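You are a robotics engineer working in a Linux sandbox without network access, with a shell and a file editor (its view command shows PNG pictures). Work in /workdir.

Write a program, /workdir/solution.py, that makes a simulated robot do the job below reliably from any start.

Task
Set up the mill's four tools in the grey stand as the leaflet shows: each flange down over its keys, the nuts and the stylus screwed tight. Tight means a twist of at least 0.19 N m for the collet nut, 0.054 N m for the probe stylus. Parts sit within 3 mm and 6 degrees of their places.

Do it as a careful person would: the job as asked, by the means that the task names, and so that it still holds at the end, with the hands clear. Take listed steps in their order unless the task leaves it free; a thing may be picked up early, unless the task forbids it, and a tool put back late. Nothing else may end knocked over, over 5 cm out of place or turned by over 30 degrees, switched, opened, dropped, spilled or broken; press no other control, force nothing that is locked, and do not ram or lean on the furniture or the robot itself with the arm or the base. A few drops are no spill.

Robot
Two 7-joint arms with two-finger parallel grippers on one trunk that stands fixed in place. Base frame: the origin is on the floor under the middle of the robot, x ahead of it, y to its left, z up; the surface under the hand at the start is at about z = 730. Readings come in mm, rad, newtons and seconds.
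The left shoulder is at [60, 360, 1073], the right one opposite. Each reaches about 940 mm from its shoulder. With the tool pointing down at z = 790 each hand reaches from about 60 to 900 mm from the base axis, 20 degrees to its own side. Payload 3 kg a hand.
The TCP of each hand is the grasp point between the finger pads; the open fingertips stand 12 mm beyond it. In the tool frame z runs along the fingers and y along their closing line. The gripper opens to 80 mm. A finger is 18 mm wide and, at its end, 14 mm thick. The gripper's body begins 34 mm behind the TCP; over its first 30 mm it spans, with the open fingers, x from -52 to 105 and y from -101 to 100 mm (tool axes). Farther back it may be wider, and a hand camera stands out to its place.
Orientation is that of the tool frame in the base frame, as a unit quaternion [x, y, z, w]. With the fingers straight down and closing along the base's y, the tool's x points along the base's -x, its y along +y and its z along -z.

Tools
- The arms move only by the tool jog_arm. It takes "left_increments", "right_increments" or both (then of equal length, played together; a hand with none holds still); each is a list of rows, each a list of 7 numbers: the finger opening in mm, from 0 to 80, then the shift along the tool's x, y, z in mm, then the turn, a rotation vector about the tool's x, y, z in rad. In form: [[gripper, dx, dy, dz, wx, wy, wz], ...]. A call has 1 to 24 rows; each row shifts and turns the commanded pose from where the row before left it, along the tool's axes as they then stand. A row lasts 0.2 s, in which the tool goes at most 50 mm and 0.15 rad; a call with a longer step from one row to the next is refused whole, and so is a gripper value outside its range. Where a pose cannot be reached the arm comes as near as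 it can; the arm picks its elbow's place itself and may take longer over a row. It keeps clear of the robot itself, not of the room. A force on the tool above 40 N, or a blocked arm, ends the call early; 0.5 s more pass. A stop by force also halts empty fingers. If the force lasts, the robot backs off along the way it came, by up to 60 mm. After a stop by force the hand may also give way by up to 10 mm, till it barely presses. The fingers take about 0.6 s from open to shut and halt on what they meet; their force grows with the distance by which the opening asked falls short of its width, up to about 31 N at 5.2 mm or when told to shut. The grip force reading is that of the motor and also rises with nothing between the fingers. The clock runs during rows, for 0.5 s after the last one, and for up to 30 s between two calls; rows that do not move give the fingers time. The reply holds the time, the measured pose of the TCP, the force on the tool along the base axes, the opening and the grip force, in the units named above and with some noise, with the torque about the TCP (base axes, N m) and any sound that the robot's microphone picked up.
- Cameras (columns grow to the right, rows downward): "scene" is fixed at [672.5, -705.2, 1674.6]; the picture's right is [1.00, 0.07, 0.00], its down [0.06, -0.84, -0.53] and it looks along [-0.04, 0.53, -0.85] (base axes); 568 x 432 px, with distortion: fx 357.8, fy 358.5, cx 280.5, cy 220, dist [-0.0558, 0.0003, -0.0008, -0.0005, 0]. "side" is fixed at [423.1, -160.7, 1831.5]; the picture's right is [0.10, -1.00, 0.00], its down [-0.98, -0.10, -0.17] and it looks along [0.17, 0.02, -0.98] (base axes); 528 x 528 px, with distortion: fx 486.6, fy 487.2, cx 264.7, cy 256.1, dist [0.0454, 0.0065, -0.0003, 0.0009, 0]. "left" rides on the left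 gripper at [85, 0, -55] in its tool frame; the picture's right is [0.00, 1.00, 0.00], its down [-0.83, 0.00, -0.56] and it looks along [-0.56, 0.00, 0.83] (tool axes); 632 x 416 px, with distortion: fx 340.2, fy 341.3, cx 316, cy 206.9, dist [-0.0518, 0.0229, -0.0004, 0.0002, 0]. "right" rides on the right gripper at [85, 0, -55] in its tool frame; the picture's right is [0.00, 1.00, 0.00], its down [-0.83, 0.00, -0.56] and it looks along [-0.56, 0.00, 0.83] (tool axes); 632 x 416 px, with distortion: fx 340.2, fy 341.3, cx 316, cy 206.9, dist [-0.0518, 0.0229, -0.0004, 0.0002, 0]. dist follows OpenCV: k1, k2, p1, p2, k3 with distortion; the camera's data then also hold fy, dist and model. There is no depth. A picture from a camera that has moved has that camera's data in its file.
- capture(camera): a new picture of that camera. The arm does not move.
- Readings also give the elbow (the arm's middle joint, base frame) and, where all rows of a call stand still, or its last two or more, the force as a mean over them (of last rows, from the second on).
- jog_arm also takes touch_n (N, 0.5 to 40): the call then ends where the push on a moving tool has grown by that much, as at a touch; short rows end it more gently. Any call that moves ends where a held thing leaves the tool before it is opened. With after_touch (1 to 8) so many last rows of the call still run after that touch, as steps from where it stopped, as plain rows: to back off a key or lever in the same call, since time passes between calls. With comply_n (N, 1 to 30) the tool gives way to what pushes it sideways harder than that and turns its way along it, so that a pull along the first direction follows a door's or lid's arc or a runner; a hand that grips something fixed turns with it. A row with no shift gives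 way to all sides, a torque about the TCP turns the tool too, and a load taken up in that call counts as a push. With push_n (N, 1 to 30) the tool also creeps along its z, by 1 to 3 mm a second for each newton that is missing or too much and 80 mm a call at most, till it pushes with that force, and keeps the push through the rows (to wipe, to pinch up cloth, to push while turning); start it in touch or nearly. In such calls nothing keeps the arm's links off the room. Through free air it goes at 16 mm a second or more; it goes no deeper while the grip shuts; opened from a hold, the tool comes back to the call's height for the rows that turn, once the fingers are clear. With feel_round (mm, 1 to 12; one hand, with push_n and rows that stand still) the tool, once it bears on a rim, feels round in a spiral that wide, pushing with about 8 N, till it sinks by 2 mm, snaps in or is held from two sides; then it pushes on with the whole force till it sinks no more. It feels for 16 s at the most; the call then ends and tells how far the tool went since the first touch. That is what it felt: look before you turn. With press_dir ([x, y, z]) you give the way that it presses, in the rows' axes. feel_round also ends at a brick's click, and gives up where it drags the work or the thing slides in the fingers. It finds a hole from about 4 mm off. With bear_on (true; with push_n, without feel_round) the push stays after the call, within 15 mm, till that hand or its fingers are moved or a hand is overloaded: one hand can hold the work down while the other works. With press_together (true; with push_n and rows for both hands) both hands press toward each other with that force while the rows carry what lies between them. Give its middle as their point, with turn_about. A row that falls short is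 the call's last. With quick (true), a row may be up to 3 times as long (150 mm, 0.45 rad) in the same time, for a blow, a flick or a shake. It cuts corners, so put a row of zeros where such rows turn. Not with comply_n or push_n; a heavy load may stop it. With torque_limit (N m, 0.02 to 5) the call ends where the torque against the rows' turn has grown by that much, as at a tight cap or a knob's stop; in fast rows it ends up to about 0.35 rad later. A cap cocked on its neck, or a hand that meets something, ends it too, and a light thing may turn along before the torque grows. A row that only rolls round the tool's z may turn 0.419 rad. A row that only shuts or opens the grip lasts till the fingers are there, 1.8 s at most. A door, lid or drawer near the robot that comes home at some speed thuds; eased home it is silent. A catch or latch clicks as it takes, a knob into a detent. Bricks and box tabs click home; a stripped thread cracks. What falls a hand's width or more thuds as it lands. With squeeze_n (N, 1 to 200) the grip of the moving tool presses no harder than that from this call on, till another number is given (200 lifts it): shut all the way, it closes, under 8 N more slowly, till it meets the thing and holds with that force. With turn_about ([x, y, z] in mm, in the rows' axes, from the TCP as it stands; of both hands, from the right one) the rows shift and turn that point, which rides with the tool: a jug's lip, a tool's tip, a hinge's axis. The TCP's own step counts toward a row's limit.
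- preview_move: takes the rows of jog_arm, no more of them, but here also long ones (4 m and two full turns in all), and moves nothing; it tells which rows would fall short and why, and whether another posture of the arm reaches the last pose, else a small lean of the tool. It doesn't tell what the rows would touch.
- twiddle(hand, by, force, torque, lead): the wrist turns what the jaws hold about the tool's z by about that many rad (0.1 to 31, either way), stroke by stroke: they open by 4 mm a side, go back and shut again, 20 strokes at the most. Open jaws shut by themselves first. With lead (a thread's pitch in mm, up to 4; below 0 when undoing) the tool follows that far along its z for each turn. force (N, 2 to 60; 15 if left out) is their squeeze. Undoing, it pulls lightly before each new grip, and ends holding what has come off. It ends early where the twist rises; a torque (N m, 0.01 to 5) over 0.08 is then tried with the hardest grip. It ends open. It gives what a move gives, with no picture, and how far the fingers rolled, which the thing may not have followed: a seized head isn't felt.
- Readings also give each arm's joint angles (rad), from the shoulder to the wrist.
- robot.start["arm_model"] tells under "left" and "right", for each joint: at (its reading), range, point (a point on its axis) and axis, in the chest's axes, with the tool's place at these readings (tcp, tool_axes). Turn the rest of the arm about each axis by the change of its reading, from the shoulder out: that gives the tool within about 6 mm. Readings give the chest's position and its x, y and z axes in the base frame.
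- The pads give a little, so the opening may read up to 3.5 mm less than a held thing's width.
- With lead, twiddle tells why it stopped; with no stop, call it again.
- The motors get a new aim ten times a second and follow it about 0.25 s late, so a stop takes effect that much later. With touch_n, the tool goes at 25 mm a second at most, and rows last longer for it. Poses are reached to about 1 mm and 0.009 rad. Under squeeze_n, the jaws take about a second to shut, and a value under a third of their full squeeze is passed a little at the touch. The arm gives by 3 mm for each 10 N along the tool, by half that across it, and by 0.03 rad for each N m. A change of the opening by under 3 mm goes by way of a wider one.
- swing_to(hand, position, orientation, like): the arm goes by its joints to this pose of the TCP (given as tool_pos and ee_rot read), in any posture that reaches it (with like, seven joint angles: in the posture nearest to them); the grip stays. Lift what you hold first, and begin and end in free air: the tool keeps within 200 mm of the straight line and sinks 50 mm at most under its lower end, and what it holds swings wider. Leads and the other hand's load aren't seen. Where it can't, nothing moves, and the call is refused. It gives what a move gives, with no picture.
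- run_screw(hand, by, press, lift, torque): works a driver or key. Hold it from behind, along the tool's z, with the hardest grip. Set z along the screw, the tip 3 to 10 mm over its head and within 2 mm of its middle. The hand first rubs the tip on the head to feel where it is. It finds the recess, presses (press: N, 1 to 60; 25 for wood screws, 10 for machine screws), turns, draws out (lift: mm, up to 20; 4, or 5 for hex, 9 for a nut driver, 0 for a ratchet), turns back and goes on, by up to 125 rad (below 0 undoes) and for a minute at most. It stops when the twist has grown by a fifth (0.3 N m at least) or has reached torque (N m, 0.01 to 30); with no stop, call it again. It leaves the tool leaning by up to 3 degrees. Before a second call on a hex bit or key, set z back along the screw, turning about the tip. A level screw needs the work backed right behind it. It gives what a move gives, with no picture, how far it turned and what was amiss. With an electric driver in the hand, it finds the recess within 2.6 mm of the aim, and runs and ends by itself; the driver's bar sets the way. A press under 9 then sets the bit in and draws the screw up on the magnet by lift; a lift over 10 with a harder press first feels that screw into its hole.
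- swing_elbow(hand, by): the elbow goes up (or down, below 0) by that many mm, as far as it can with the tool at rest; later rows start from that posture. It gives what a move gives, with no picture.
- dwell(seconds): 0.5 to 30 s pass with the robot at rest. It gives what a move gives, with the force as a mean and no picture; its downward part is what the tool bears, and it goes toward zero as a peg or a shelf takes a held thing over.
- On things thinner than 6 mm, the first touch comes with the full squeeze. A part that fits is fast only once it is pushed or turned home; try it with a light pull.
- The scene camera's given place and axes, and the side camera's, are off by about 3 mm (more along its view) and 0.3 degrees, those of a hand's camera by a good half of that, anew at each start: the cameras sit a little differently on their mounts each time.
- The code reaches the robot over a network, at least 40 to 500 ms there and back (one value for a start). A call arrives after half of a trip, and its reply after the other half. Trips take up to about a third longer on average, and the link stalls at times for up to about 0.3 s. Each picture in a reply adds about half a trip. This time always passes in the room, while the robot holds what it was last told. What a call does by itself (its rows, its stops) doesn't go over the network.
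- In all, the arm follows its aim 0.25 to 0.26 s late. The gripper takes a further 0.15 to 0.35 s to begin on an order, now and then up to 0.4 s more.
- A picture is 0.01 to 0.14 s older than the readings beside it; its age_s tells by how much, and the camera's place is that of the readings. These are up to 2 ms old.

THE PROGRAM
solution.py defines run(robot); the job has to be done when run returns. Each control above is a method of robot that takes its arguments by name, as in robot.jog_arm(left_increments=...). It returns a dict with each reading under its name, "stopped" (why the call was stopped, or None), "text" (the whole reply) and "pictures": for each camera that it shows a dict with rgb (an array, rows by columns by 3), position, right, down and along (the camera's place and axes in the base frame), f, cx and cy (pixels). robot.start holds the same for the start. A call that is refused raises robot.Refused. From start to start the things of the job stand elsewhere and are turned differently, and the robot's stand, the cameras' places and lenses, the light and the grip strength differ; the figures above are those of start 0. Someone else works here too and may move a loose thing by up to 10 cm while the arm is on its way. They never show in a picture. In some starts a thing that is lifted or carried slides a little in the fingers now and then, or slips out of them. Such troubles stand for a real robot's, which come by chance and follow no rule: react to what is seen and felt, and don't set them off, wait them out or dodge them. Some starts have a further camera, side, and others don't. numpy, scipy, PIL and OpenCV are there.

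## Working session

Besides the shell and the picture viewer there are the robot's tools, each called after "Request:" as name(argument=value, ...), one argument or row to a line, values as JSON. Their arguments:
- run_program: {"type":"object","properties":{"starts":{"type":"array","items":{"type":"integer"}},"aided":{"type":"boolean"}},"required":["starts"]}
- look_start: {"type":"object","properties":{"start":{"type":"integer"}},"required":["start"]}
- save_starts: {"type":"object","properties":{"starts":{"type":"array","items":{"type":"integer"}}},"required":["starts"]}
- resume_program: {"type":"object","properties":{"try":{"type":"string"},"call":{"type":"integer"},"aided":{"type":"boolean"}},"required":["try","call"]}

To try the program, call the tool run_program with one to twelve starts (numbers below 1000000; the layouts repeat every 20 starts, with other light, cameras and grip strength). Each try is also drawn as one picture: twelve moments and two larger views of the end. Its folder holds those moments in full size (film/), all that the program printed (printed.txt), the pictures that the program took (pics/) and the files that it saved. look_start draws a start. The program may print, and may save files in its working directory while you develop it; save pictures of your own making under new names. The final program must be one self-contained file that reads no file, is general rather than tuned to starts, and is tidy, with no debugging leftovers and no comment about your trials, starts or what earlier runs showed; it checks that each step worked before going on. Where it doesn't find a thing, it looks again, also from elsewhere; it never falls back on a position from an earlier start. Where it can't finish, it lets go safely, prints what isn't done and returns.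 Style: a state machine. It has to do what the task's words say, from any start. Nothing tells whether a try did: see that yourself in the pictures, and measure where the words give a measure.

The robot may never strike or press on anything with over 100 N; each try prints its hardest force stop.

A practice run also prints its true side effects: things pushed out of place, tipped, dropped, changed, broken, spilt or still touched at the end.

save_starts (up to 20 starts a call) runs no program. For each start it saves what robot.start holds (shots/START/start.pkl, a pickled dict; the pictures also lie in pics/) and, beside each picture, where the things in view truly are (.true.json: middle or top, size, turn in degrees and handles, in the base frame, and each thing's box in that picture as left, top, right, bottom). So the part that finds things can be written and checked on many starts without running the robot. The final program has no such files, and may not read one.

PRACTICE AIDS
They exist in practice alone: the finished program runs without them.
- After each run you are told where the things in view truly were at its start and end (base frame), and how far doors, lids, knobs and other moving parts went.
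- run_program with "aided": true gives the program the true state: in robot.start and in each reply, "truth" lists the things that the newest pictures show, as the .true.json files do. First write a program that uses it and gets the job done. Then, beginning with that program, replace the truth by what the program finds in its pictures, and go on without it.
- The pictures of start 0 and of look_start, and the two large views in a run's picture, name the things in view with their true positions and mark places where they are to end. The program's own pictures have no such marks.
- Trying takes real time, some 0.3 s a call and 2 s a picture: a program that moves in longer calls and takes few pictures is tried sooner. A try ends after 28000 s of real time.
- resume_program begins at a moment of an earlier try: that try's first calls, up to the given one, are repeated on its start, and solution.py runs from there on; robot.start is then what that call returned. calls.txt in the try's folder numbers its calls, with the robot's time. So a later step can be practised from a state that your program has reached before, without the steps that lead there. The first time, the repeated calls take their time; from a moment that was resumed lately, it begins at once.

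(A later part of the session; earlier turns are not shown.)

```bash
cd /workdir && cat src/c_pictures.py src/d_finding.py
```

```text
# ---------------------------------------------------------------- pictures

PAINTS = ("red", "green", "blue", "gold", "black", "steel", "slate", "white")


class Camera:
    """What is learnt about the hand camera: its white point and the errors of its stated place."""

    def __init__(self):
        self.white = np.full(3, 220.0)
        self.offset = np.zeros(3)
        self.mount = np.zeros(6)

    def align(self, views):
        """Ties the camera's stated places to the readings of the hand, which is what the arm is steered by."""
        self.offset = np.mean([to_base(view.hand, CAMERA_PLACE) - view.place for view in views], 0)

    def balance(self, views):
        pixels = np.concatenate([view.rgb[::2, ::2].reshape(-1, 3) for view in views])
        pale = pixels.min(1)
        self.white = pixels[pale >= np.percentile(pale, 97)].mean(0)
        for view in views:
            view.cache.clear()


class View:
    """One picture, with the maps that shapes are matched against."""

    def __init__(self, picture, camera, hand, opening):
        self.camera, self.hand, self.rgb, self.cache = camera, hand, picture["rgb"], {}
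        self.place = np.array(picture["position"], float)
        self.axes = np.array([picture["right"], picture["down"], picture["along"]], float)
        self.focal = np.array([picture["f"], picture.get("fy", picture["f"])])
        self.middle = np.array([picture["cx"], picture["cy"]])
        self.distortion = np.array(picture.get("dist", np.zeros(5)), float)
        self.clear = np.zeros(self.rgb.shape[:2], np.uint8)
        self.clear[3:-3, 3:-3] = 1
        for side in (-1, 1):
            for thickness, depths in ((14.5, (-7, 12.5)), (28, (-36, -7))):
                box = grid((-10, 10), side * (opening / 2 + np.array([-1, thickness])), depths)
                corners = self.project(to_base(hand, box), distort=False)
                cv2.fillConvexPoly(self.clear, cv2.convexHull(corners.round().astype(np.int32)), 0)

    def pose(self, mount=None):
        mount = self.camera.mount if mount is None else mount
        return self.place + self.camera.offset + mount[:3] @ self.axes, turned(mount[3:]) @ self.axes

    @property
    def eye(self):
        return self.pose()[0]

    def project(self, points, mount=None, distort=True):
        eye, axes = self.pose(mount)
        seen = (points - eye) @ axes.T
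        flat = np.clip(seen[..., :2] / np.maximum(seen[..., 2:], 1.0), -3, 3)
        if distort:
            k1, k2, p1, p2, k3 = self.distortion
            x, y = flat[..., 0], flat[..., 1]
            rr = np.minimum(x * x + y * y, 1.6)
            scale = 1 + rr * (k1 + rr * (k2 + rr * k3))
            flat = np.stack([x * scale + 2 * p1 * x * y + p2 * (rr + 2 * x * x),
                             y * scale + 2 * p2 * x * y + p1 * (rr + 2 * y * y)], -1)
        return flat * self.focal + self.middle

    def ground(self, pixels, height):
        """Where the rays through these pixels cross the given height."""
        eye, axes = self.pose()
        flat = ((pixels - self.middle) / self.focal).reshape(-1, 1, 2)
        flat = cv2.undistortPoints(flat, np.eye(3), self.distortion).reshape(-1, 2)
        rays = np.c_[flat, np.ones(len(flat))] @ axes
        return eye + rays * ((height - eye[2]) / np.minimum(rays[:, 2], -0.05))[:, None]

    def read(self, image, pixels):
        """The image's values at the nearest pixels; its border stands for what lies outside."""
        rows, columns = image.shape[:2]
        index = np.rint(pixels).astype(int)
        return image[np.clip(index[..., 1], 0, rows - 1), np.clip(index[..., 0], 0, columns - 1)]

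    def paint(self, name, points):
        pixels = self.project(points)
        return self.read(self.paints[..., PAINTS.index(name)], pixels) * self.read(self.clear, pixels)

    def cached(self, key, make):
        if key not in self.cache:
            self.cache[key] = make()
        return self.cache[key]

    @property
    def colours(self):
        return self.cached("colours", lambda: cv2.GaussianBlur(
            (self.rgb / self.camera.white).astype(np.float32), (0, 0), 0.7))

    @property
    def paints(self):
        """How well each pixel fits each paint, from 0 to 1."""
        def make():
            r, g, b = np.moveaxis(self.colours, -1, 0)
            value = self.colours.max(-1)
            scale = value + 0.04
            strength = (value - self.colours.min(-1)) / scale
            return np.stack([
                ramp((r - np.maximum(g, b)) / scale, 0.2, 0.38) * ramp((g - b) / scale, 0.22, 0.12),
                ramp((g - np.maximum(r, b)) / scale, 0.08, 0.25),
                ramp((b - r) / scale, 0.2, 0.36) * ramp((b - g) / scale, 0.08, 0.18),
                ramp((g - b) / scale, 0.29, 0.42) * ramp((r - g) / scale, -0.1, 0.0),
                ramp(value, 0.38, 0.22) * ramp(strength, 0.45, 0.25),
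                ramp(value, 0.2, 0.35) * ramp(strength, 0.4, 0.15),
                ramp((b - r) / scale, -0.03, 0.05) * ramp(value, 0.75, 0.6) * ramp(value, 0.12, 0.2),
                ramp(value, 0.33, 0.45) * ramp(strength, 0.26, 0.17) * ramp((b - r) / scale, 0.08, 0.03),
            ], -1)
        return self.cached("paints", make)

    def grain(self, blur):
        """Direction of the edges as (cos, sin) of twice their normal's angle, faded where they are faint."""
        def make():
            tone = cv2.GaussianBlur(np.sqrt(self.colours), (0, 0), blur)
            gx, gy = (cv2.Sobel(tone, cv2.CV_32F, *order, scale=0.125) for order in ((1, 0), (0, 1)))
            xx, yy, xy = (gx * gx).sum(-1), (gy * gy).sum(-1), (gx * gy).sum(-1)
            return np.stack([xx - yy, 2 * xy], -1) / (xx + yy + (0.03 / (blur + 0.5)) ** 2)[..., None]
        return self.cached(blur, make)

    def normals(self, points, tangents, mount=None):
        pixels = self.project(points, mount)
        along = unit(self.project(points + 0.2 * tangents, mount) - pixels)
        return pixels, np.stack([-along[..., 1], along[..., 0]], -1)

    def nearest_edges(self, pixels, normals, reach):
        """For each pixel: the offset along its normal to the likeliest edge, and how distinct that is."""
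        offsets = np.arange(-reach - 1.0, reach + 1.01, 0.25)
        where = (pixels[:, None] + offsets[:, None] * normals[:, None]).astype(np.float32)
        profile = cv2.remap(self.colours, where[..., 0], where[..., 1], cv2.INTER_CUBIC)
        slope = np.linalg.norm(profile[:, 4:] - profile[:, :-4], axis=-1) / np.sqrt(
            np.maximum(profile.mean((1, 2)), 0.1))[:, None]
        offsets = offsets[2:-2]
        before, peak, after = slope[:, :-2], slope[:, 1:-1], slope[:, 2:]
        merit = peak * ((peak >= before) & (peak > after)) * np.exp(-0.5 * (offsets[1:-1] / (0.7 * reach)) ** 2)
        best = (np.arange(len(pixels)), merit.argmax(1))
        bend = np.maximum(2 * peak[best] - before[best] - after[best], 1e-6)
        offset = offsets[1:-1][best[1]] + 0.25 * np.clip(0.5 * (after[best] - before[best]) / bend, -1, 1)
        return offset, ramp(peak[best], 0.015, 0.08) * (merit[best] > 0)


Fit = namedtuple("Fit", "frame mount support")


def fit_edges(outline, frame, views, slack, mount_slack=0.0, reaches=(4, 2.5, 2, 1.5, 1.5)):
    """Moves a rigid model until its edges lie on those of the pictures.

    outline(view, frame) gives the visible edges in the model's own frame. slack is how far each of the three
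    shifts and three turns (in that frame) may be off, 0 for not at all; mount_slack likewise for the camera.
    """
    slack = np.r_[slack, np.broadcast_to(mount_slack, 6)]
    free = np.flatnonzero(slack)
    mount = views[0].camera.mount

    def placed(state):
        return Fit(Frame(to_base(frame, state[:3]), turned(state[3:6]).T @ frame.axes), mount + state[6:], 0.0)

    def misses(state, matches):
        now = placed(state)
        return np.concatenate([((view.project(to_base(now.frame, points), now.mount) - goals) * normals).sum(1)
                               for view, points, goals, normals, _, _ in matches])

    state, support = np.zeros(12), 0.0
    for reach in reaches:
        now, matches = placed(state), []
        for view in views:
            edges = outline(view, now.frame)
            pixels, normals = view.normals(to_base(now.frame, edges.points), edges.tangents @ now.frame.axes, now.mount)
            use = (view.read(view.clear, pixels) > 0) & (edges.weights > 0)
            if use.any():
                offset, distinct = view.nearest_edges(pixels[use], normals[use], reach)
                matches.append((view, edges.points[use], pixels[use] + offset[:, None] * normals[use], normals[use],
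                                distinct, edges.weights[use]))
        if not matches:
            break
        distinct, weights = (np.concatenate([match[k] for match in matches]) for k in (4, 5))
        miss = misses(state, matches)
        slopes = np.stack([(misses(state + 1e-4 * np.eye(12)[k], matches) - miss) / 1e-4 for k in free], 1)
        for _ in range(6):
            trust = distinct * weights / (1 + (miss / (0.3 * reach)) ** 2)
            step = -np.linalg.solve(slopes.T @ (slopes * trust[:, None]) + np.diag(slack[free] ** -2.0),
                                    slopes.T @ (trust * miss) + state[free] / slack[free] ** 2)
            state[free] += step
            miss = miss + slopes @ step
        support = float(np.average(ramp(distinct, 0, 0.4) * ramp(np.abs(miss), 1.3, 0.7), weights=weights))
    return placed(state)._replace(support=support)


# ---------------------------------------------------------------- finding things

AREA = ((250.0, 1050.0), (-950.0, 550.0))


def plan_view(views, paint, height, cell):
    """The paint as it would lie at that height, seen from above; rows run along x, columns along y."""
    xs, ys = (np.arange(*span, cell) for span in AREA)
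    points = grid(xs, ys, [height])
    total = sum(view.paint(paint, points) for view in views)
    count = sum(view.read(view.clear, view.project(points)) for view in views)
    return (total / np.maximum(count, 1)).reshape(len(xs), len(ys)).astype(np.float32)


def find_fixture(fixture, views, bench):
    """Looks for a patch of the fixture's paint and size, and fits its outline. True if it is there."""
    cell, top = 4.0, bench + fixture.height
    painted = plan_view(views, fixture.paint, top, cell)
    brass = plan_view(views, "gold", top + 8, cell) if isinstance(fixture, Stand) else None
    offsets = cell * np.arange(-50, 51)
    best = (-np.inf, None)
    for yaw in range(0, 180, 3):
        axes = frame_along(UP, heading(yaw))
        local = (grid(offsets, offsets, [0.0]) @ axes.T).reshape(len(offsets), len(offsets), 3)[..., :2]
        beyond = (np.abs(local) - fixture.half).max(-1)
        inside, outside = (beyond < 0) & (beyond > -14), (beyond > 0) & (beyond < 14)
        score = cv2.filter2D(painted, -1, inside / inside.sum() - outside / outside.sum())
        if brass is not None:
            keys = (np.abs(local[..., None, :] - Stand.KEYS[:, :2]).max(-1) < 5).any(-1)
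            score += 0.5 * cv2.filter2D(brass, -1, keys / keys.sum())
        spot = np.unravel_index(score.argmax(), score.shape)
        if score[spot] > best[0]:
            best = score[spot], Frame(np.r_[np.array(AREA)[:, 0] + cell * np.array(spot), top], axes)
    fit = fit_edges(fixture.outline, best[1], views, (5, 5, 0, 0, 0, 0.05), reaches=(7, 5, 3, 2, 2))
    if best[0] > 0.3 and fit.support > 0.4:
        fixture.frame = fit.frame
    return fixture.frame is not None


def likeness(solid, centres, axes, views, floor, blur):
    """How much the pictures look like the solid at each of these poses, from 0 to about 1."""
    axes = np.broadcast_to(axes, centres.shape)
    feet = centres - axes * solid.length / 2
    total, shown = np.zeros(len(centres)), np.zeros(len(centres))
    for view in views:
        towards = unit(view.eye - centres)
        frames = frame_along(axes, towards)
        slants = 6 * np.rint(np.degrees(np.arccos(np.clip((axes * towards).sum(1), -1, 1))) / 6).astype(int)
        slants[view.read(view.clear, view.project(centres + axes * floor / 2)) == 0] = -1
        for slant in np.unique(slants[slants >= 0]):
            these = slants == slant
            points, tangents, patches = solid.look(slant, floor)
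            if not len(points):
                continue
            pixels, normals = view.normals(feet[these, None] + points @ frames[these], tangents @ frames[these])
            grain, clear = view.read(view.grain(blur), pixels), view.read(view.clear, pixels)
            nx, ny = normals[..., 0], normals[..., 1]
            edges = ((grain[..., 0] * (nx * nx - ny * ny) + grain[..., 1] * 2 * nx * ny) * clear).mean(1)
            paint = np.average([view.paint(name, feet[these, None] + spots @ frames[these]).mean(1)
                                for name, (spots, _) in patches.items()],
                               0, [weight for _, weight in patches.values()])
            total[these] += edges * (0.25 + 0.75 * paint)
            shown[these] += clear.mean(1)
    return total / (shown + 0.1)


Sighting = namedtuple("Sighting", "score foot axis floor")

# The slack of a fit: three shifts and three turns.
LOOSE, UPRIGHT, STANDING = (3, 3, 3, 0.1, 0.1, 0), (3, 3, 3, 0, 0, 0), (3, 3, 0, 0, 0, 0)
LYING, HELD = (0, 3, 3, 0.1, 0, 0), (0.1, 0.1, 3, 0, 0, 0)


def peaks(solid, centres, axes, scores, count):
    """The indices of the best poses that differ from each other."""
    axes, left, chosen = np.broadcast_to(axes, centres.shape), scores.copy(), []
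    while len(chosen) < count and left.max() > 0.05:
        chosen.append(left.argmax())
        near = np.linalg.norm(centres - centres[chosen[-1]], axis=1) < max(6.0, 0.4 * solid.radius)
        left[near & (axes @ axes[chosen[-1]] > 0.95)] = 0
    return chosen


def polish(solid, foot, axis, floor, views, slack):
    """Fits one pose to the pictures' edges, with that slack in a frame whose y is level."""
    def outline(view, frame):
        return solid.outline(to_local(frame, view.eye), floor)

    frame = fit_edges(outline, Frame(foot, frame_along(axis, UP)), views, slack).frame
    axis = frame.axes[2]
    score = likeness(solid, (frame.place + axis * solid.length / 2)[None], axis, views, floor, 0.7)[0]
    return Sighting(float(score), frame.place, axis, floor)


def sightings(solid, centres, axes, floor, views, slack, count):
    """The best fits that start from the likeliest of the given poses, best first."""
    if not len(centres):
        return []
    axes = np.broadcast_to(axes, centres.shape)
    scores = np.concatenate([likeness(solid, centres[k:k + 4000], axes[k:k + 4000], views, floor, 1.5)
                             for k in range(0, len(centres), 4000)])
    found = [polish(solid, centres[k] - axes[k] * solid.length / 2, axes[k], floor, views, slack)
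             for k in peaks(solid, centres, axes, scores, count)]
    return sorted(found, key=lambda sighting: -sighting.score)


def slot_bearing(foot, views):
    """The direction of the two drive slots in the flange of an upright holder."""
    angles = np.arange(0.0, 180.0, 0.5)
    walls = join_edges([line_edges((sign * 23.5, side * 8, 112.6), (sign * 29.5, side * 8, 112.6), 1.0)
                        for sign in (-1, 1) for side in (-1, 1)])
    frames = frame_along(UP, heading(angles))
    score = np.zeros(len(angles))
    for view in views:
        points = foot + walls.points @ frames
        beside = (-np.sign(walls.points[:, 1:2]) * [0, 1.5, 0]) @ frames
        inside, outside = (view.paint("steel", points + sign * beside) for sign in (1, -1))
        pixels, normals = view.normals(points, walls.tangents @ frames)
        grain = view.read(view.grain(0.7), pixels)
        nx, ny = normals[..., 0], normals[..., 1]
        edges = grain[..., 0] * (nx * nx - ny * ny) + grain[..., 1] * 2 * nx * ny
        score += (np.maximum(edges, 0) * np.maximum(outside - inside + 0.2, 0)).mean(1)
    return float(angles[ndimage.gaussian_filter1d(score, 3, mode="wrap").argmax()])


def rest_height(solid, axes):
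    """How high the solid's middle is when it touches a level surface with its axis in these directions."""
    sine = np.sqrt(np.maximum(1 - axes[:, 2:] ** 2, 0))
    return (solid.corners[:, 0] * sine - (solid.corners[:, 1] - solid.length / 2) * axes[:, 2:]).max(1)


def hunt(solid, spots, views, count, tries=8000):
    """Searches for the solid in any attitude over these points of the surface under it; best fits first."""
    random = np.random.default_rng(0)
    rise = random.choice([90.0, -90.0, 0.0, np.nan], tries, p=[0.1, 0.05, 0.55, 0.3])
    askew = np.isnan(rise)
    rise[askew] = random.uniform(-40, 85, askew.sum())
    axes = heading(random.uniform(0, 360, tries)) * np.cos(np.radians(rise))[:, None]
    axes[:, 2] = np.sin(np.radians(rise))
    centres = spots[random.integers(len(spots), size=tries)]
    centres[:, 2] += rest_height(solid, axes) + askew * random.uniform(-8, 12, tries)
    reach = np.linalg.norm(views[0].eye - spots.mean(0)) / views[0].focal[0]
    for blur, keep in ((3.0, 40), (2.0, 24), (1.5, 3 * count)):
        best = peaks(solid, centres, axes, likeness(solid, centres, axes, views, -1, blur), keep)
        if not best:
            return []
        jitter = random.normal(size=(2, len(best), 60, 3)) * np.linspace(0, 1.5, 60)[:, None] * blur * reach
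        centres = (centres[best, None] + jitter[0]).reshape(-1, 3)
        axes = unit(axes[best, None] + jitter[1] * 2 / solid.length).reshape(-1, 3)
    centres, axes = np.r_[centres, centres], np.r_[axes, -axes]
    return sightings(solid, centres, axes, -1, views, LOOSE, count)


def fluted_end_up(solid, sighting, views):
    """Whether a cutter's far end shows more pattern than its foot, as it does the right way round."""
    pattern = np.zeros(2)
    for view in views:
        frame = Frame(sighting.foot, frame_along(sighting.axis, view.eye - sighting.foot))
        for end, span in enumerate(((0.08, 0.4), (0.6, 0.92))):
            lines = solid.radius * heading(steps(-50, 50, 10))[:, None] + \
                    steps(*(solid.length * np.array(span)), 1.5)[:, None] * UP
            pixels = view.project(to_base(frame, lines))
            tone = np.sqrt(view.read(view.colours, pixels).mean(-1))
            pattern[end] += np.median(np.abs(tone[:, 2:] - tone[:, :-2]).mean(1))
    return pattern[1] > pattern[0]


def changes(view, earlier, height):
    """Marks the pixels that differ from an earlier picture taken from about the same place."""
    rows, columns = view.clear.shape
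    pixels = grid(np.arange(rows), np.arange(columns))[:, ::-1].astype(float)
    back = earlier.project(view.ground(pixels, height)).reshape(rows, columns, 2).astype(np.float32)
    before = cv2.remap(earlier.colours, back[..., 0], back[..., 1], cv2.INTER_LINEAR, borderMode=cv2.BORDER_REPLICATE)
    excess = np.maximum(view.colours - cv2.dilate(before, None), cv2.erode(before, None) - view.colours).max(-1)
    return cv2.morphologyEx((excess > 0.07) * view.clear, cv2.MORPH_OPEN, np.ones((2, 2), np.uint8))
```

```bash
cd /workdir && cat src/e_world.py src/f_arm.py
```

```text
# ---------------------------------------------------------------- the job's parts

class Kind(NamedTuple):
    """What there is to know about a sort of part. Heights on the part count from its foot."""
    name: str
    solid: Solid
    sink: float          # how deep it stands in the rack or tray
    grip: float          # height of the TCP for a grip from above
    width: float         # width at that grip
    body: tuple          # span of heights that a leaning hand may grip
    mouth: float         # heights of its foot above the stand's top: where it enters its place,
    touch: float         # where it comes to rest,
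    seat: float          # and where it ends
    hidden: float        # how much of it is then out of sight
    twist: float = 0.0   # N m that it is tightened with


def holder_kind(name, solid, width):
    return Kind(name, solid, 87, 141, width, (87, 113), 0, -87, -87, 87)


def collet_kind(paint, bore):
    return Kind(f"{paint} collet", collet_shape(paint, bore), 8, 35, 25, (21, 31), 60, 38, 38, 22.5)


def cutter_kind(name, paint, width, length, point):
    solid = cutter_shape(paint, width / 2, length, point)
    return Kind(name, solid, 20, length - 10, width, (30, length - point), 73, 38, 38, 35)


CHUCK_KIND, PROBE_KIND = holder_kind("chuck", CHUCK, 31.5), holder_kind("probe", PROBE, 43.5)
HOLDERS = (CHUCK_KIND, PROBE_KIND)
COLLETS = (collet_kind("red", 8), collet_kind("green", 6), collet_kind("blue", 4))
CUTTERS = (cutter_kind("end mill", "gold", 16, 74, 0.5), cutter_kind("chamfer mill", "black", 12, 70, 5.5),
           cutter_kind("drill", "steel", 8, 80, 2.6))
NUT_KIND = Kind("nut", NUT, 0, 25, 42, (1, 21), 59.4, 56, 50, 0, twist=0.32)
STYLUS_KIND = Kind("stylus", STYLUS, 7, 22, 14, (7, 21.5), 79, 74, 72, 7, twist=0.08)

# The leaflet's steps, as (kind of part, pocket).
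LEAFLET = ([(CHUCK_KIND, pocket) for pocket in range(3)] + [(PROBE_KIND, 3)]
           + [(kind, pocket) for row in (COLLETS, CUTTERS, [NUT_KIND] * 3) for pocket, kind in enumerate(row)]
           + [(STYLUS_KIND, 3)])


class Part:
    """One part and where it was last seen. `foot` is None while its place is not known."""

    def __init__(self, kind):
        self.kind, self.solid = kind, kind.solid
        self.foot, self.axis, self.floor = None, UP, -1
        self.slot = None
        self.pocket, self.placed, self.tight = None, False, False

    def seen_as(self, sighting):
        self.foot, self.axis, self.floor = sighting.foot, sighting.axis, sighting.floor

    def at(self, height):
        return self.foot + height * self.axis

    @property
    def middle(self):
        """The middle of what can be seen of it."""
        return self.at((self.solid.length + max(self.floor, 0)) / 2)

    def skin(self, spacing):
        return to_base(Frame(self.foot, frame_along(self.axis, heading(0))), self.solid.skin(spacing))


# ---------------------------------------------------------------- room to move

@functools.lru_cache(maxsize=None)
def hand_skin(opening):
    """Points on the outside of the hand and wrist, in the tool's frame."""
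    def slab(xs, ys, z, filled=False):
        points = grid(steps(*xs, 2.5), steps(*ys, 2.5), [z])
        return points if filled else points[np.isin(points[:, 0], xs) | np.isin(points[:, 1], ys)]

    slabs = []
    for z in steps(12, -34, 2.5):
        thickness = 14 + 13 * ramp(z, 2, -22)
        slabs += [slab((-9, 9), (side * opening / 2, side * (opening / 2 + thickness)), z, z == 12) for side in (-1, 1)]
    for z in steps(-34, -100, 2.5):
        half = 18.5 + 13 * ramp(z, -34, -85)
        slabs.append(slab((-half, half), (-102, 102), z, z == -34))
    for xs, front, back in (((-52, -25), -43, -80), ((70, 107), -45, -95), ((25, 70), -58, -95)):
        slabs += [slab(xs, (-18, 18), z, z == front) for z in steps(front, back, 2.5)]
    slabs += [circle_edges(z * UP, 48 + 17 * ramp(z, -130, -170), 5).points for z in steps(-100, -320, 5)]
    return np.concatenate(slabs)


def underside(points, pitch):
    """The lowest of these tool-frame points over each small square, for a hand at yaw 0 and this pitch."""
    points = points @ Pose(0, 0, pitch).axes
    points = points[points[:, 2].argsort()]
    return points[np.unique(np.rint(points[:, :2] / 2.5) @ [1000, 1], return_index=True)[1]]


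@functools.lru_cache(maxsize=None)
def hand_underside(opening, pitch):
    return underside(hand_skin(opening), pitch)


class Relief:
    """The height of whatever stands on each square millimetre of the bench."""
    CORNER = np.array(AREA)[:, 0]

    def __init__(self, heights):
        self.heights = heights

    @classmethod
    def cells(cls, points):
        cells = np.clip(np.rint(points[..., :2] - cls.CORNER), 0, np.ptp(AREA, axis=1) - 1).astype(int)
        return cells[..., 0], cells[..., 1]

    def at(self, points):
        return self.heights[self.cells(points)]

    def widened(self, margin):
        reach = np.arange(-int(margin), int(margin) + 1)
        return Relief(cv2.dilate(self.heights, (np.hypot(*np.meshgrid(reach, reach)) <= margin).astype(np.uint8)))

    def add(self, part):
        points = part.skin(0.7)
        np.maximum.at(self.heights, self.cells(points), points[:, 2])
        return self

    def lowest(self, pose, opening, load=None):
        """How low the TCP may go over the pose's spot. `load` is the tool-frame skin of what is held."""
        points = hand_underside(round(opening), round(pose.pitch))
        if load is not None:
            points = np.concatenate([points, load @ Pose(0, 0, pose.pitch).axes])
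        points = points @ np.array([heading(pose.yaw), heading(pose.yaw + 90), UP])
        return float((self.at(pose.place + points) - points[:, 2]).max())

    def room(self, pose, opening, load=None):
        return pose.place[2] - self.lowest(pose, opening, load)

    def above(self, pose, opening, margin, load=None):
        """The pose, raised if need be to keep that margin over everything, even what is between the fingers."""
        return pose.raised(max(0.0, margin - min(self.room(pose, gap, load) for gap in (0, opening))))

    def hides(self, point, radius, eye):
        """Whether something stands between the eye and a thing of that radius."""
        way = point + unit(eye - point) * steps(2 * radius + 5, np.linalg.norm(eye - point), 4)[:, None]
        return bool((self.at(way) > way[:, 2] + 1).any())


class World:
    """The bench with its fixtures and parts."""

    def __init__(self):
        self.bench = 730.0
        self.stand, self.rack, self.tray = Stand(), Fixture("gold", 84, 80, 92), Fixture("white", 94, 92, 24)
        self.parts = [Part(kind) for kind, _ in LEAFLET]

    @property
    def fixtures(self):
        return [fixture for fixture in (self.tray, self.rack, self.stand) if fixture.frame is not None]

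    def rest_on(self, bench):
        self.bench = bench
        for fixture in self.fixtures:
            fixture.frame.place[2] = bench + fixture.height

    def home(self, kind):
        return self.rack if kind in HOLDERS else self.tray

    def surface(self, points):
        """The points dropped onto the fixture or the bench under them."""
        heights = np.full(points.shape[:-1], self.bench)
        for fixture in self.fixtures:
            heights = np.where(fixture.covers(points), fixture.frame.place[2], heights)
        return np.concatenate([points[..., :2], heights[..., None]], -1)

    def relief(self, without=None):
        """The bench as the hand meets it. The leaflet's side and the bench's ends count as built up."""
        xs, ys = (np.arange(*span) for span in AREA)
        offsets = xs[:, None] - self.stand.frame.place[0], ys - self.stand.frame.place[1]
        along, behind = (axis[0] * offsets[0] + axis[1] * offsets[1] for axis in self.stand.frame.axes[:2])
        built_up = np.maximum(ramp(behind, 120, 310) * (abs(along) < 330), abs(along) > 650)
        relief = Relief((self.bench + 270 * built_up).astype(np.float32))
        for fixture in self.fixtures:
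            feet = [(fixture.corners((14, 14 * (fixture is self.rack))), self.bench + 7)] * (fixture is not self.tray)
            for corners, height in feet + [(fixture.corners(), fixture.frame.place[2])]:
                cv2.fillConvexPoly(relief.heights, np.stack(Relief.cells(corners)[::-1], 1).astype(np.int32), height)
        for part in self.parts:
            if part is not without and part.foot is not None:
                relief.add(part)
        return relief

    def taken(self, sighting, part):
        """Whether the sighting lies where another part is known to be."""
        middle = sighting.foot + sighting.axis * (part.solid.length + max(sighting.floor, 0)) / 2
        for other in self.parts:
            if other is not part and other.foot is not None and (other.pocket is None or other.pocket != part.pocket):
                along = np.clip((middle - other.foot) @ other.axis, 0, other.solid.length)
                if np.linalg.norm(middle - other.at(along)) < other.solid.radius * 0.8 + 2:
                    return True
        return False

    def lane(self, point):
        """The point of the free strip in front of the stand that lies nearest to this one."""
        return to_base(self.stand.frame, np.array([to_local(self.stand.frame, point)[0], -115, -self.stand.height]))

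    def centre(self, pocket):
        """The point of the stand's top that lies on the axis of what has been built in this pocket."""
        nominal = self.stand.pocket(pocket)
        feet = [part.foot for part in self.parts if part.placed and part.pocket == pocket]
        return np.r_[np.mean([nominal] + feet + feet[-1:], 0)[:2], nominal[2]]

    def news(self, view, earlier, radius):
        """The spots where something of that radius may lie that was not in the earlier picture."""
        changed = changes(view, earlier, self.bench + 20)
        for part in self.parts:
            if part.foot is not None:
                shown = part.skin(2)
                hull = cv2.convexHull(view.project(shown[shown[:, 2] > self.surface(shown)[:, 2] - 1]).astype(np.int32))
                cv2.fillConvexPoly(changed, hull, 0)
                cv2.polylines(changed, [hull], True, 0, 5)
        pixels, spots = np.argwhere(changed)[:, ::-1].astype(float), [np.zeros((0, 3))]
        for height in {self.bench, *(fixture.frame.place[2] for fixture in self.fixtures)} if len(pixels) else ():
            points = self.surface(view.ground(pixels, height + radius))
            spots.append(points[points[:, 2] == height])
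        return np.concatenate(spots)


# ---------------------------------------------------------------- the arm

class Trouble(Exception):
    """A step did not go as planned."""


class Dropped(Trouble):
    """The held part has left the fingers."""


def between(start, end, stride, turn=8.0):
    """Poses from just after `start` to `end`, at most `stride` mm and `turn` degrees apart."""
    shift, yaw, pitch = end.place - start.place, end.yaw - start.yaw, end.pitch - start.pitch
    count = max(1, math.ceil(max(np.linalg.norm(shift) / stride, math.hypot(yaw, pitch) / turn)))
    return [Pose(start.place + share * shift, start.yaw + share * yaw, start.pitch + share * pitch)
            for share in np.arange(1, count + 1) / count]


def rows_through(frame, poses, grip):
    rows = []
    for pose in poses:
        turn = Rotation.from_matrix(frame.axes @ pose.axes.T).as_rotvec()
        rows.append([round(float(value), 6) for value in (grip, *to_local(frame, pose.place), *turn)])
        frame = pose
    return rows


def yaw_range(place):
    """The yaws that the right wrist can take over this place."""
    middle = bearing(place - SHOULDER) + 42
    return middle - 146, middle + 146


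class Arm:
    """One arm. `aim` is its commanded pose, which rows count from; `frame` is the measured one."""
    STOPS = (("left the tool", "lost"), ("as much as was asked", "touch"), ("torque grew", "twist"))

    def __init__(self, robot, side):
        self.robot, self.side, self.reply = robot, side, robot.start
        self.grip, self.holding = 80.0, False
        self.aim, self.yaw = self.frame, 0.0

    def reading(self, name):
        return np.array(self.reply[f"{self.side}_{name}"], float)

    @property
    def frame(self):
        return Frame(self.reading("tool_pos"), Rotation.from_quat(self.reading("ee_rot")).as_matrix().T)

    @property
    def opening(self):
        return float(self.reading("opening"))

    @property
    def pose(self):
        axes = self.aim.axes
        pitch = round(math.degrees(math.atan2(-axes[0, 2], -axes[2, 2])), 6)
        return Pose(self.aim.place, self.yaw + wrap(bearing(axes[1]) - 90 - self.yaw), pitch)

    def jog(self, rows, **options):
        """Plays rows. Returns None, or why they ended early: lost, touch, twist or blocked."""
        self.reply = self.robot.jog_arm(**{f"{self.side}_increments": rows}, **options)
        if self.reply["stopped"] is None and "out of reach" not in self.reply["text"]:
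            return None
        return next((name for words, name in self.STOPS if words in self.reply["text"]), "blocked")

    def play(self, poses, about=None, **options):
        """Goes through the poses, a row each. `about` is a tool-frame point that the rows only turn around."""
        for first in range(0, len(poses), 24):
            batch, start = poses[first:first + 24], self.aim
            rows = rows_through(start, batch, self.grip)
            if about is not None:
                rows = [[row[0], 0.0, 0.0, 0.0, *row[4:]] for row in rows]
                options["turn_about"] = [float(value) for value in about]
            stop = self.jog(rows, **options)
            self.aim, self.yaw = batch[-1], batch[-1].yaw
            if stop or "push_n" in options:
                now = self.frame
                self.aim, self.yaw = now, max(batch, key=lambda pose: (pose.axes * now.axes).sum()).yaw
                if stop == "touch":
                    way = [start] + batch
                    k = min(range(len(batch)), key=lambda k: np.linalg.norm(way[k].place + way[k + 1].place - 2 * now.place))
                    line = unit(way[k + 1].place - way[k].place)
                    self.aim = batch[k].shifted(line * ((now.place - batch[k].place) @ line))
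            self.check_hold(stop)
            if stop:
                return stop
        return None

    def check_hold(self, stop):
        if self.holding and stop == "lost":
            self.jog([[0.0] * 7])
        if self.holding and self.opening < 2.5:
            self.holding = False
            raise Dropped("it slipped out of the fingers")

    def move(self, poses, **options):
        """As play, for a way that should be free."""
        stop = self.play(poses, **options)
        if stop:
            raise Trouble(f"the arm was stopped ({stop})")

    def feel(self, pose, force, stride=5.0):
        """Goes slowly to the pose. True if it touches something on the way."""
        stop = self.play(between(self.pose, pose, stride), touch_n=force)
        if stop not in (None, "touch"):
            raise Trouble(f"the arm was stopped ({stop})")
        return stop == "touch"

    def settle(self):
        """Takes out the offset of the measured place; right only after a gentle move through free air."""
        offset = self.frame.place - self.aim.place
        self.aim = Frame(self.aim.place + offset * (0.5 + 0.5 * ramp(np.abs(offset), 0.7, 1.5)), self.aim.axes)

    def open(self, opening):
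        self.grip, self.holding = float(min(opening, 80)), False
        self.jog([[self.grip] + [0.0] * 6])

    def shut(self):
        self.grip = 0.0
        self.jog([[0.0] * 7])
        self.holding = self.opening > 2.5

    def twist(self):
        """The torque about the vertical, averaged over a short rest."""
        readings = [self.reading("ft_torque")[2]]
        for _ in range(2):
            self.reply = self.robot.dwell(seconds=0.5)
            readings.append(self.reading("ft_torque")[2])
        return float(np.mean(readings))

    def can_reach(self, *poses):
        way = [self.pose]
        for pose in poses:
            way += between(way[-1], pose, 400, 60)
        try:
            reply = self.robot.preview_move(**{f"{self.side}_increments": rows_through(self.aim, way[1:], self.grip)})
        except self.robot.Refused:
            return False
        return "fall short" not in reply["text"]

    def look(self, camera):
        return View(self.robot.capture(camera=self.side)["pictures"][self.side], camera, self.frame, self.opening)
```

```bash
cd /workdir && cat src/g_plans.py debug.py build.py ed.py; ls runs; ls runs/014_start4 | head -30
```

```text
# ---------------------------------------------------------------- plans

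def route(start, goals, relief, opening, load=None):
    """The corners of a way through the goals that keeps 15 mm over the relief; too low a goal is passed over."""
    corners = [start]
    for goal in goals:
        here = corners[-1]
        level = 15 + max(relief.lowest(pose, gap, load) for pose in [here] + between(here, goal, 8, 5) for gap in (0, opening))
        corners += [pose.raised(max(0.0, level - pose.place[2])) for pose in (here, goal)]
    return corners[1:] + [goals[-1]]


def viewpoint(point, yaw, distance, pitch=0.0):
    """The pose from which the camera has the point in the middle of its picture."""
    pose = Pose(point, yaw, pitch)
    return pose.shifted(-(CAMERA_PLACE + distance * CAMERA_AXIS) @ pose.axes)


def viewpoints(point, radius, relief, yaw, distance):
    """Two poses, the first near the given yaw, that show a thing from different sides."""
    roomy, options = relief.widened(12), []
    for turn in steps(*yaw_range(point), 15):
        for extra in range(0, 300, 15):
            pose = viewpoint(point, turn, distance + extra)
            if roomy.room(pose, 80) > 15:
                break
        options.append((2 * extra + 1000 * relief.hides(point, radius, to_base(pose, CAMERA_PLACE)), pose))
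    first = min(options, key=lambda option: option[0] + abs(option[1].yaw - yaw))[1]
    others = [option for option in options if 70 < abs(option[1].yaw - first.yaw) < 150]
    return first, min(others, key=lambda option: option[0] + abs(option[1].yaw - first.yaw) + abs(option[1].yaw) / 4)[1]


class Hold(namedtuple("Hold", "foot axis slot")):
    """Where a held part is in the tool's frame; `slot` is the bearing of its slots less the hand's yaw."""

    @classmethod
    def of(cls, hand, foot, axis, slot=None):
        """The fingers centre the part on their closing line."""
        return cls(to_local(hand, foot) * [1, 0, 1], unit(hand.axes @ axis * [1, 0, 1]), slot)

    @property
    def pitch(self):
        """The pitch of the hand that stands the part upright."""
        pitch = math.degrees(math.atan2(-self.axis[0], -self.axis[2]))
        return pitch if abs(pitch) > 1.5 else 0.0

    def pose(self, foot, yaw, pitch=None):
        pose = Pose(foot, yaw, self.pitch if pitch is None else pitch)
        return pose.shifted(-self.foot @ pose.axes)

    def skin(self, solid):
        return to_base(Frame(self.foot, frame_along(self.axis, (0, 1, 0))), solid.skin(3))


Grip = namedtuple("Grip", "merit pose opening width hold")


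def pad_chord(hold, span):
    """How much of that span of the part's heights lies between the pads."""
    points = hold.foot + np.arange(*span, 0.5)[:, None] * hold.axis
    return 0.5 * np.sum((np.abs(points[:, 0]) < 9) & (points[:, 2] > -6) & (points[:, 2] < 12))


def grips(part, relief, margin, leaning):
    """The grips that have room in the relief, best first: along the part's axis, or leaning across it."""
    kind, found = part.kind, []
    width = 2 * part.solid.radius if leaning else kind.width
    opening = min(80, width + 2 * margin + 3)
    if part.slot is not None and not leaning:
        yaws = part.slot + 15 + 30 * np.arange(-18, 18)
    else:
        yaws = bearing(part.axis) + 10 * np.arange(-45, 45)
    low, high = yaw_range(part.foot)
    for yaw in yaws[(low < yaws) & (yaws < high)]:
        askew = abs(part.axis @ heading(yaw + 90))
        along = math.degrees(math.atan2(-part.axis @ heading(yaw), part.axis[2]))
        merit, slot = -30 * askew - 0.005 * abs(yaw - 20), None if part.slot is None else part.slot - yaw
        if askew > 0.2:
            continue
        if not leaning:
            pose = Pose(part.at(kind.grip), yaw, along)
            if -50 <= along <= 30 and relief.room(pose, opening) > 0.5:
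                found.append(Grip(merit, pose, opening, width, Hold.of(pose, part.foot, part.axis, slot)))
            continue
        for pitch, height in grid(np.arange(-55.0, 31.0, 5), steps(kind.body[0] + 3, kind.body[1] + 6, 4)):
            pose = Pose(part.at(height), yaw, pitch)
            pose = pose.shifted(-5 * pose.axes[2])
            pose = pose.raised(max(0.0, 0.7 - relief.room(pose, opening)))
            hold = Hold.of(pose, part.foot, part.axis)
            chord = pad_chord(hold, kind.body)
            if chord >= 5:
                balance = abs(height - np.mean(kind.body))
                found.append(Grip(merit + min(chord, 12) - 0.05 * balance - 0.05 * abs(pitch), pose, opening, width, hold))
    return sorted(found, key=lambda grip: -grip.merit)


Landing = namedtuple("Landing", "yaw last_yaw short")


def shortfalls(relief, hold, foot, yaws, opening):
    """For each yaw: by how much the hand is kept from bringing the upright part's foot to this point."""
    return np.array([max(0.0, 1.8 - relief.room(hold.pose(foot, yaw), opening)) for yaw in yaws])


def sweep(relief, hold, foot, opening, allowed):
    """The widest turn that the hand can make round the upright part, at most `allowed` mm too high."""
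    yaws = steps(*yaw_range(foot), 4)
    short = shortfalls(relief, hold, foot, yaws, opening)
    runs, count = ndimage.label(short <= allowed)
    best = max((runs == run for run in range(1, count + 1)), default=None,
               key=lambda run: np.ptp(yaws[run]) - 0.2 * abs(yaws[run].mean()))
    if best is None or np.ptp(yaws[best]) < 45:
        return None
    return Landing(yaws[best].max(), yaws[best].min(), short[best].max())


def landing(relief, kind, hold, centre, key_bearing, opening):
    """How the hand can bring a part, held like this, to its place; None if it cannot."""
    foot = centre + kind.touch * UP
    if abs(hold.pitch) > 62:
        return None
    if kind.twist:
        return sweep(relief, hold, foot, opening, 0.0)
    low, high = yaw_range(centre)
    yaws = steps(low, high, 10) if hold.slot is None else key_bearing - hold.slot + 180 * np.arange(-4, 5)
    yaws = yaws[(low <= yaws) & (yaws <= high)]
    short = shortfalls(relief, hold, foot, yaws, opening)
    best = np.argmin(short + 0.02 * np.abs(yaws))
    return Landing(yaws[best], yaws[best], short[best]) if short[best] < 12 else None


def screwing_holds(kind):
    """The grips for turning a part that stands on its thread, the handiest first."""
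    for pitch in (0.0, -35.0, -40.0, 40.0):
        pose = Pose(UP * (kind.body[1] - 4 if pitch else kind.grip), 0.0, pitch)
        yield Hold.of(pose.shifted(-8 * pose.axes[2]) if pitch else pose, np.zeros(3), UP)


def laying(relief, world, part, hold, opening):
    """A pose that lays the held part on a free spot with its top towards the robot; None if there is none."""
    pitch, options = min((wrap(hold.pitch + side) for side in (-90, 90)), key=abs), []
    load, middle = hold.skin(part.solid), hold.foot + hold.axis * part.solid.length / 2
    for pocket in (2, 3, 1) if -65 < pitch < 42 else ():
        spot = world.lane(world.stand.pocket(pocket))
        for yaw in steps(*yaw_range(spot), 15):
            pose = Pose(spot, yaw, float(np.clip(pitch, -55, 30)))
            pose = pose.shifted(-middle @ pose.axes)
            pose = pose.raised(-relief.room(pose, opening, load))
            fall = to_base(pose, load)[:, 2].min() - world.bench
            if fall < 10:
                options.append((fall + 5 * (hold.axis @ pose.axes) @ world.stand.frame.axes[1], pose))
    return min(options, key=lambda option: option[0])[1] if options else None


# ======== debug
import json as _json, pickle as _pickle, time as _time, traceback as _tb
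np.set_printoptions(suppress=True, linewidth=220, precision=1)
_LOG=[];_CALLS=[];_PICS=[]
_NAMES={'chuck':'chuck','probe':'touch probe','red collet':'large','green collet':'medium','blue collet':'small','end mill':'end mill','chamfer mill':'chamfer','drill':'drill','nut':'nut','stylus':'stylus'}
def _log(*a):
    _LOG.append(' '.join(str(x) for x in a))
class _Proxy:
    def __init__(s,r): s._r=r;s.start=r.start;s.Refused=r.Refused;s.clock=0;s.truth=[];s.n=0;s.last=r.start
    def __getattr__(s,name):
        f=getattr(s._r,name)
        def call(**k):
            try: r=f(**k)
            except s._r.Refused as e:
                _log('   REFUSED',name,e);_CALLS.append((name,k,str(e)));raise
            s.n+=1
            c=dict(r);c['pictures']={n:{a:b for a,b in p.items() if a!='rgb'} for n,p in (r.get('pictures') or {}).items()}
            _CALLS.append((name,k,c));s.clock=r.get('clock',s.clock)
            if 'right_tool_pos' in r: s.last=r
            if name=='capture':
                s.truth=r.get('truth') or []
                _PICS.append(dict(name=str(len(_PICS)),tool=list(map(float,s.last['right_tool_pos'])),rot=list(map(float,s.last['right_ee_rot'])),opening=s.last['right_opening'],truth=s.truth))
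                _log('   %6.1f #%d picture %d'%(s.clock,s.n,len(_PICS)-1))
            elif name=='preview_move':
                if 'fall short' in r['text']: _log('   preview',r['text'][:200].replace('\n',' | '))
            elif 'left_increments' not in k:
                ex=[l[:110] for l in r['text'].split('\n') if not l.startswith(('clock','left_','right_','chest','left joints','right joints','stops so far','truth'))]
                A=Rotation.from_quat(r['right_ee_rot']).as_matrix().T
                _log('   %6.1f #%d'%(s.clock,s.n),len(k.get('right_increments',[])),{a:b for a,b in k.items() if a not in('right_increments','turn_about','press_dir')} or '',np.array(r['right_tool_pos']),'yaw %.0f p %.0f'%(bearing(A[1])-90,math.degrees(math.atan2(-A[0,2],-A[2,2]))),'F',r['right_force'],'Tz',r['right_ft_torque'][2],'op',r['right_opening'],'j7',r['right_joint angles'][6],ex or '')
            return r
        return call
def _wrap(name,after=None):
    f=getattr(Job,name)
    @functools.wraps(f)
    def g(s,*a,**k):
        if not after: _log('%6.1f #%d STATE'%(s.robot.clock,s.robot.n),name,s.part and (s.part.kind.name,s.part.pocket),'att',s.attempts)
        if name in('choose','locate','grasp','search','screw') and not s.arm.holding: _snap(s,name)
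        t=_time.process_time()
        try: r=f(s,*a,**k)
        except Exception as e:
            if not after: _log('  TROUBLE',repr(e))
            raise
        if after: after(s,r,*a)
        if _time.process_time()-t>5: _log('  cpu',name,round(_time.process_time()-t,1))
        return r
    setattr(Job,name,g)
_SNAPS=[];_REFS=[]
def _plain(v):
    return (type(v).__name__,[_plain(x) for x in v]) if isinstance(v,tuple) and hasattr(v,'_fields') else ('',v)
def _unplain(v): return globals()[v[0]](*[_unplain(x) for x in v[1]]) if v[0] else v[1]
def _snap(s,name):
    W=s.world
    if not _REFS: _REFS.extend((tuple(p),{k:_plain(x) for k,x in vars(v).items() if k not in('camera','cache')}) for p,v in s.references)
    _SNAPS.append(_pickle.dumps(dict(state=name,clock=s.robot.clock,camera=vars(s.camera),bench=W.bench,fx=[tuple(f.frame) for f in(W.stand,W.rack,W.tray)],
        parts=[{k:v for k,v in vars(p).items() if k not in('kind','solid')} for p in W.parts],steps=[LEAFLET.index(x) for x in s.steps],
        part=s.part and W.parts.index(s.part),leads=[tuple(l) for l in s.leads],arm=(_plain(s.arm.aim),s.arm.yaw,s.arm.grip))))
def _restore(s,path,clock,state=None):
    refs,snaps=_pickle.load(open(path+'/snaps.pkl','rb'));snaps=[_pickle.loads(x) for x in snaps]
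    d=[x for x in snaps if abs(x['clock']-clock)<0.06 and state in(None,x['state'])][0];W=s.world
    vars(s.camera).update(d['camera']);W.bench=d['bench']
    for f,x in zip((W.stand,W.rack,W.tray),d['fx']): f.frame=Frame(*x)
    for p,x in zip(W.parts,d['parts']): vars(p).update(x)
    s.steps=[LEAFLET[i] for i in d['steps']];s.part=None if d['part'] is None else W.parts[d['part']];s.leads=[Sighting(*l) for l in d['leads']]
    s.arm.aim,s.arm.yaw,s.arm.grip=_unplain(d['arm'][0]),*d['arm'][1:]
    for p,x in refs:
        v=View.__new__(View);vars(v).update({k:_unplain(y) for k,y in x.items()});v.camera=s.camera;v.cache={};s.references.append((Pose(*p),v))
    return getattr(s,d['state'])
def _true(s,c):
    T=[x for x in s.robot.truth if _NAMES[s.part.kind.name] in x['name']]
    if not T: return ''
    x=min(T,key=lambda x:np.linalg.norm(np.array(x['centre'])-c));return 'TRUE %s yaw %s tilt %s z %s'%(x['centre'],x['yaw'],x['tilt'],x['foot_top_z'])
def _seen(s,r,*a):
    p=s.part;c=p.at(p.solid.length/2);_log('  SEEN',r,'centre',c,'foot z %.1f tilt %.1f bearing %.0f'%(p.foot[2],tilt(p.axis),bearing(p.axis)),'slot',p.slot,_true(s,c))
def _held(s,r):
    f=to_base(s.arm.frame,s.hold.foot);c=f+s.hold.axis@s.arm.frame.axes*s.part.solid.length/2;_log('  HELD',s.hold.foot,'pitch %.1f'%s.hold.pitch,'foot',f,'centre',c,_true(s,c))
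for _n in 'survey calibrate take_stock choose locate search judge grasp lift carry insert set_down screw verify recover give_up finish nudge'.split():
    if hasattr(Job,_n): _wrap(_n)
_wrap('examine',_seen);_wrap('check_hold',_held)
_wrap('refined',lambda s,r,a,v:_log('  refined score %.2f -> %.2f'%(a.score,r.score),a.foot,'tilt %.1f'%tilt(a.axis),'floor',a.floor))
_wrap('plan_grip',lambda s,r:_log('  GRIP',r[0].pose,'op',r[0].opening,'merit %.1f'%r[0].merit,'hold',r[0].hold,r[1],'' if r[1] else r[2]))
_wrap('plan_strokes',lambda s,r:_log('  STROKES',r))
_wrap('entered',lambda s,r,c:_log('  entered',r,c,'height %.1f'%s.height()))
_wrap('calibrate',lambda s,r:_log('  CAL bench %.1f'%s.world.bench,[f.frame.place for f in s.world.fixtures],s.camera.mount*[1,1,1,1e3,1e3,1e3],s.camera.offset))
_wrap('take_stock',lambda s,r:_log('  STOCK',[(p.kind.name,p.foot) for p in s.world.parts]))
_wrap('search',lambda s,r:_log('  LEADS',s.part.foot,[(round(l.score,2),l.foot) for l in s.leads]))
def run(robot):
    P=_Proxy(robot);J=Job(P)
    try: _MAIN(J)
    except Exception: _log(_tb.format_exc());print(_tb.format_exc())
    finally:
        print('clock',P.clock,'calls',P.n,'pictures',len(_PICS))
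        open('log.txt','w').write('\n'.join(_LOG)+'\n');_json.dump(_PICS,open('log.json','w'))
        _pickle.dump((_REFS,_SNAPS),open('snaps.pkl','wb'))
        _pickle.dump(({k:v for k,v in robot.start.items() if k!='pictures'},_CALLS),open('calls.pkl','wb'))
def _MAIN(J): J.run()
import glob,sys
s=open('/workdir/src/0_doc.txt').read()+''.join(open(f).read() for f in sorted(glob.glob('/workdir/src/[a-z]_*.py')))
for f in sys.argv[1:]: s+=open(f).read()
compile(s,'solution.py','exec');open('/workdir/solution.py','w').write(s);print(s.count('\n'),'lines')
def sub(path,a,b):
    path='/workdir/src/'+path if not path.startswith('/') else path
    s=open(path).read(); assert s.count(a)==1,(path,a,s.count(a)); open(path,'w').write(s.replace(a,b))
def cut(path,start,end,new):
    path='/workdir/src/'+path
    s=open(path).read(); assert s.count(start)==1,(path,start,s.count(start)); i=s.index(start); j=s.index(end,i+len(start)) if end else len(s)
    open(path,'w').write(s[:i]+new+s[j:])
002_start6
003_start0
004_start0
005_start0
006_start0
007_start0
008_start0
009_start11
009_start6
010_start0
011_start1
011_start2
011_start3
011_start4
011_start5
011_start7
012_start1
012_start10
012_start12
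012_start13
012_start7
012_start8
012_start9
013_start4
013_start7
014_start4
014_start7
calls.pkl
calls.txt
film
film.png
log.json
log.txt
pics
printed.txt
snaps.pkl
solution.py
```

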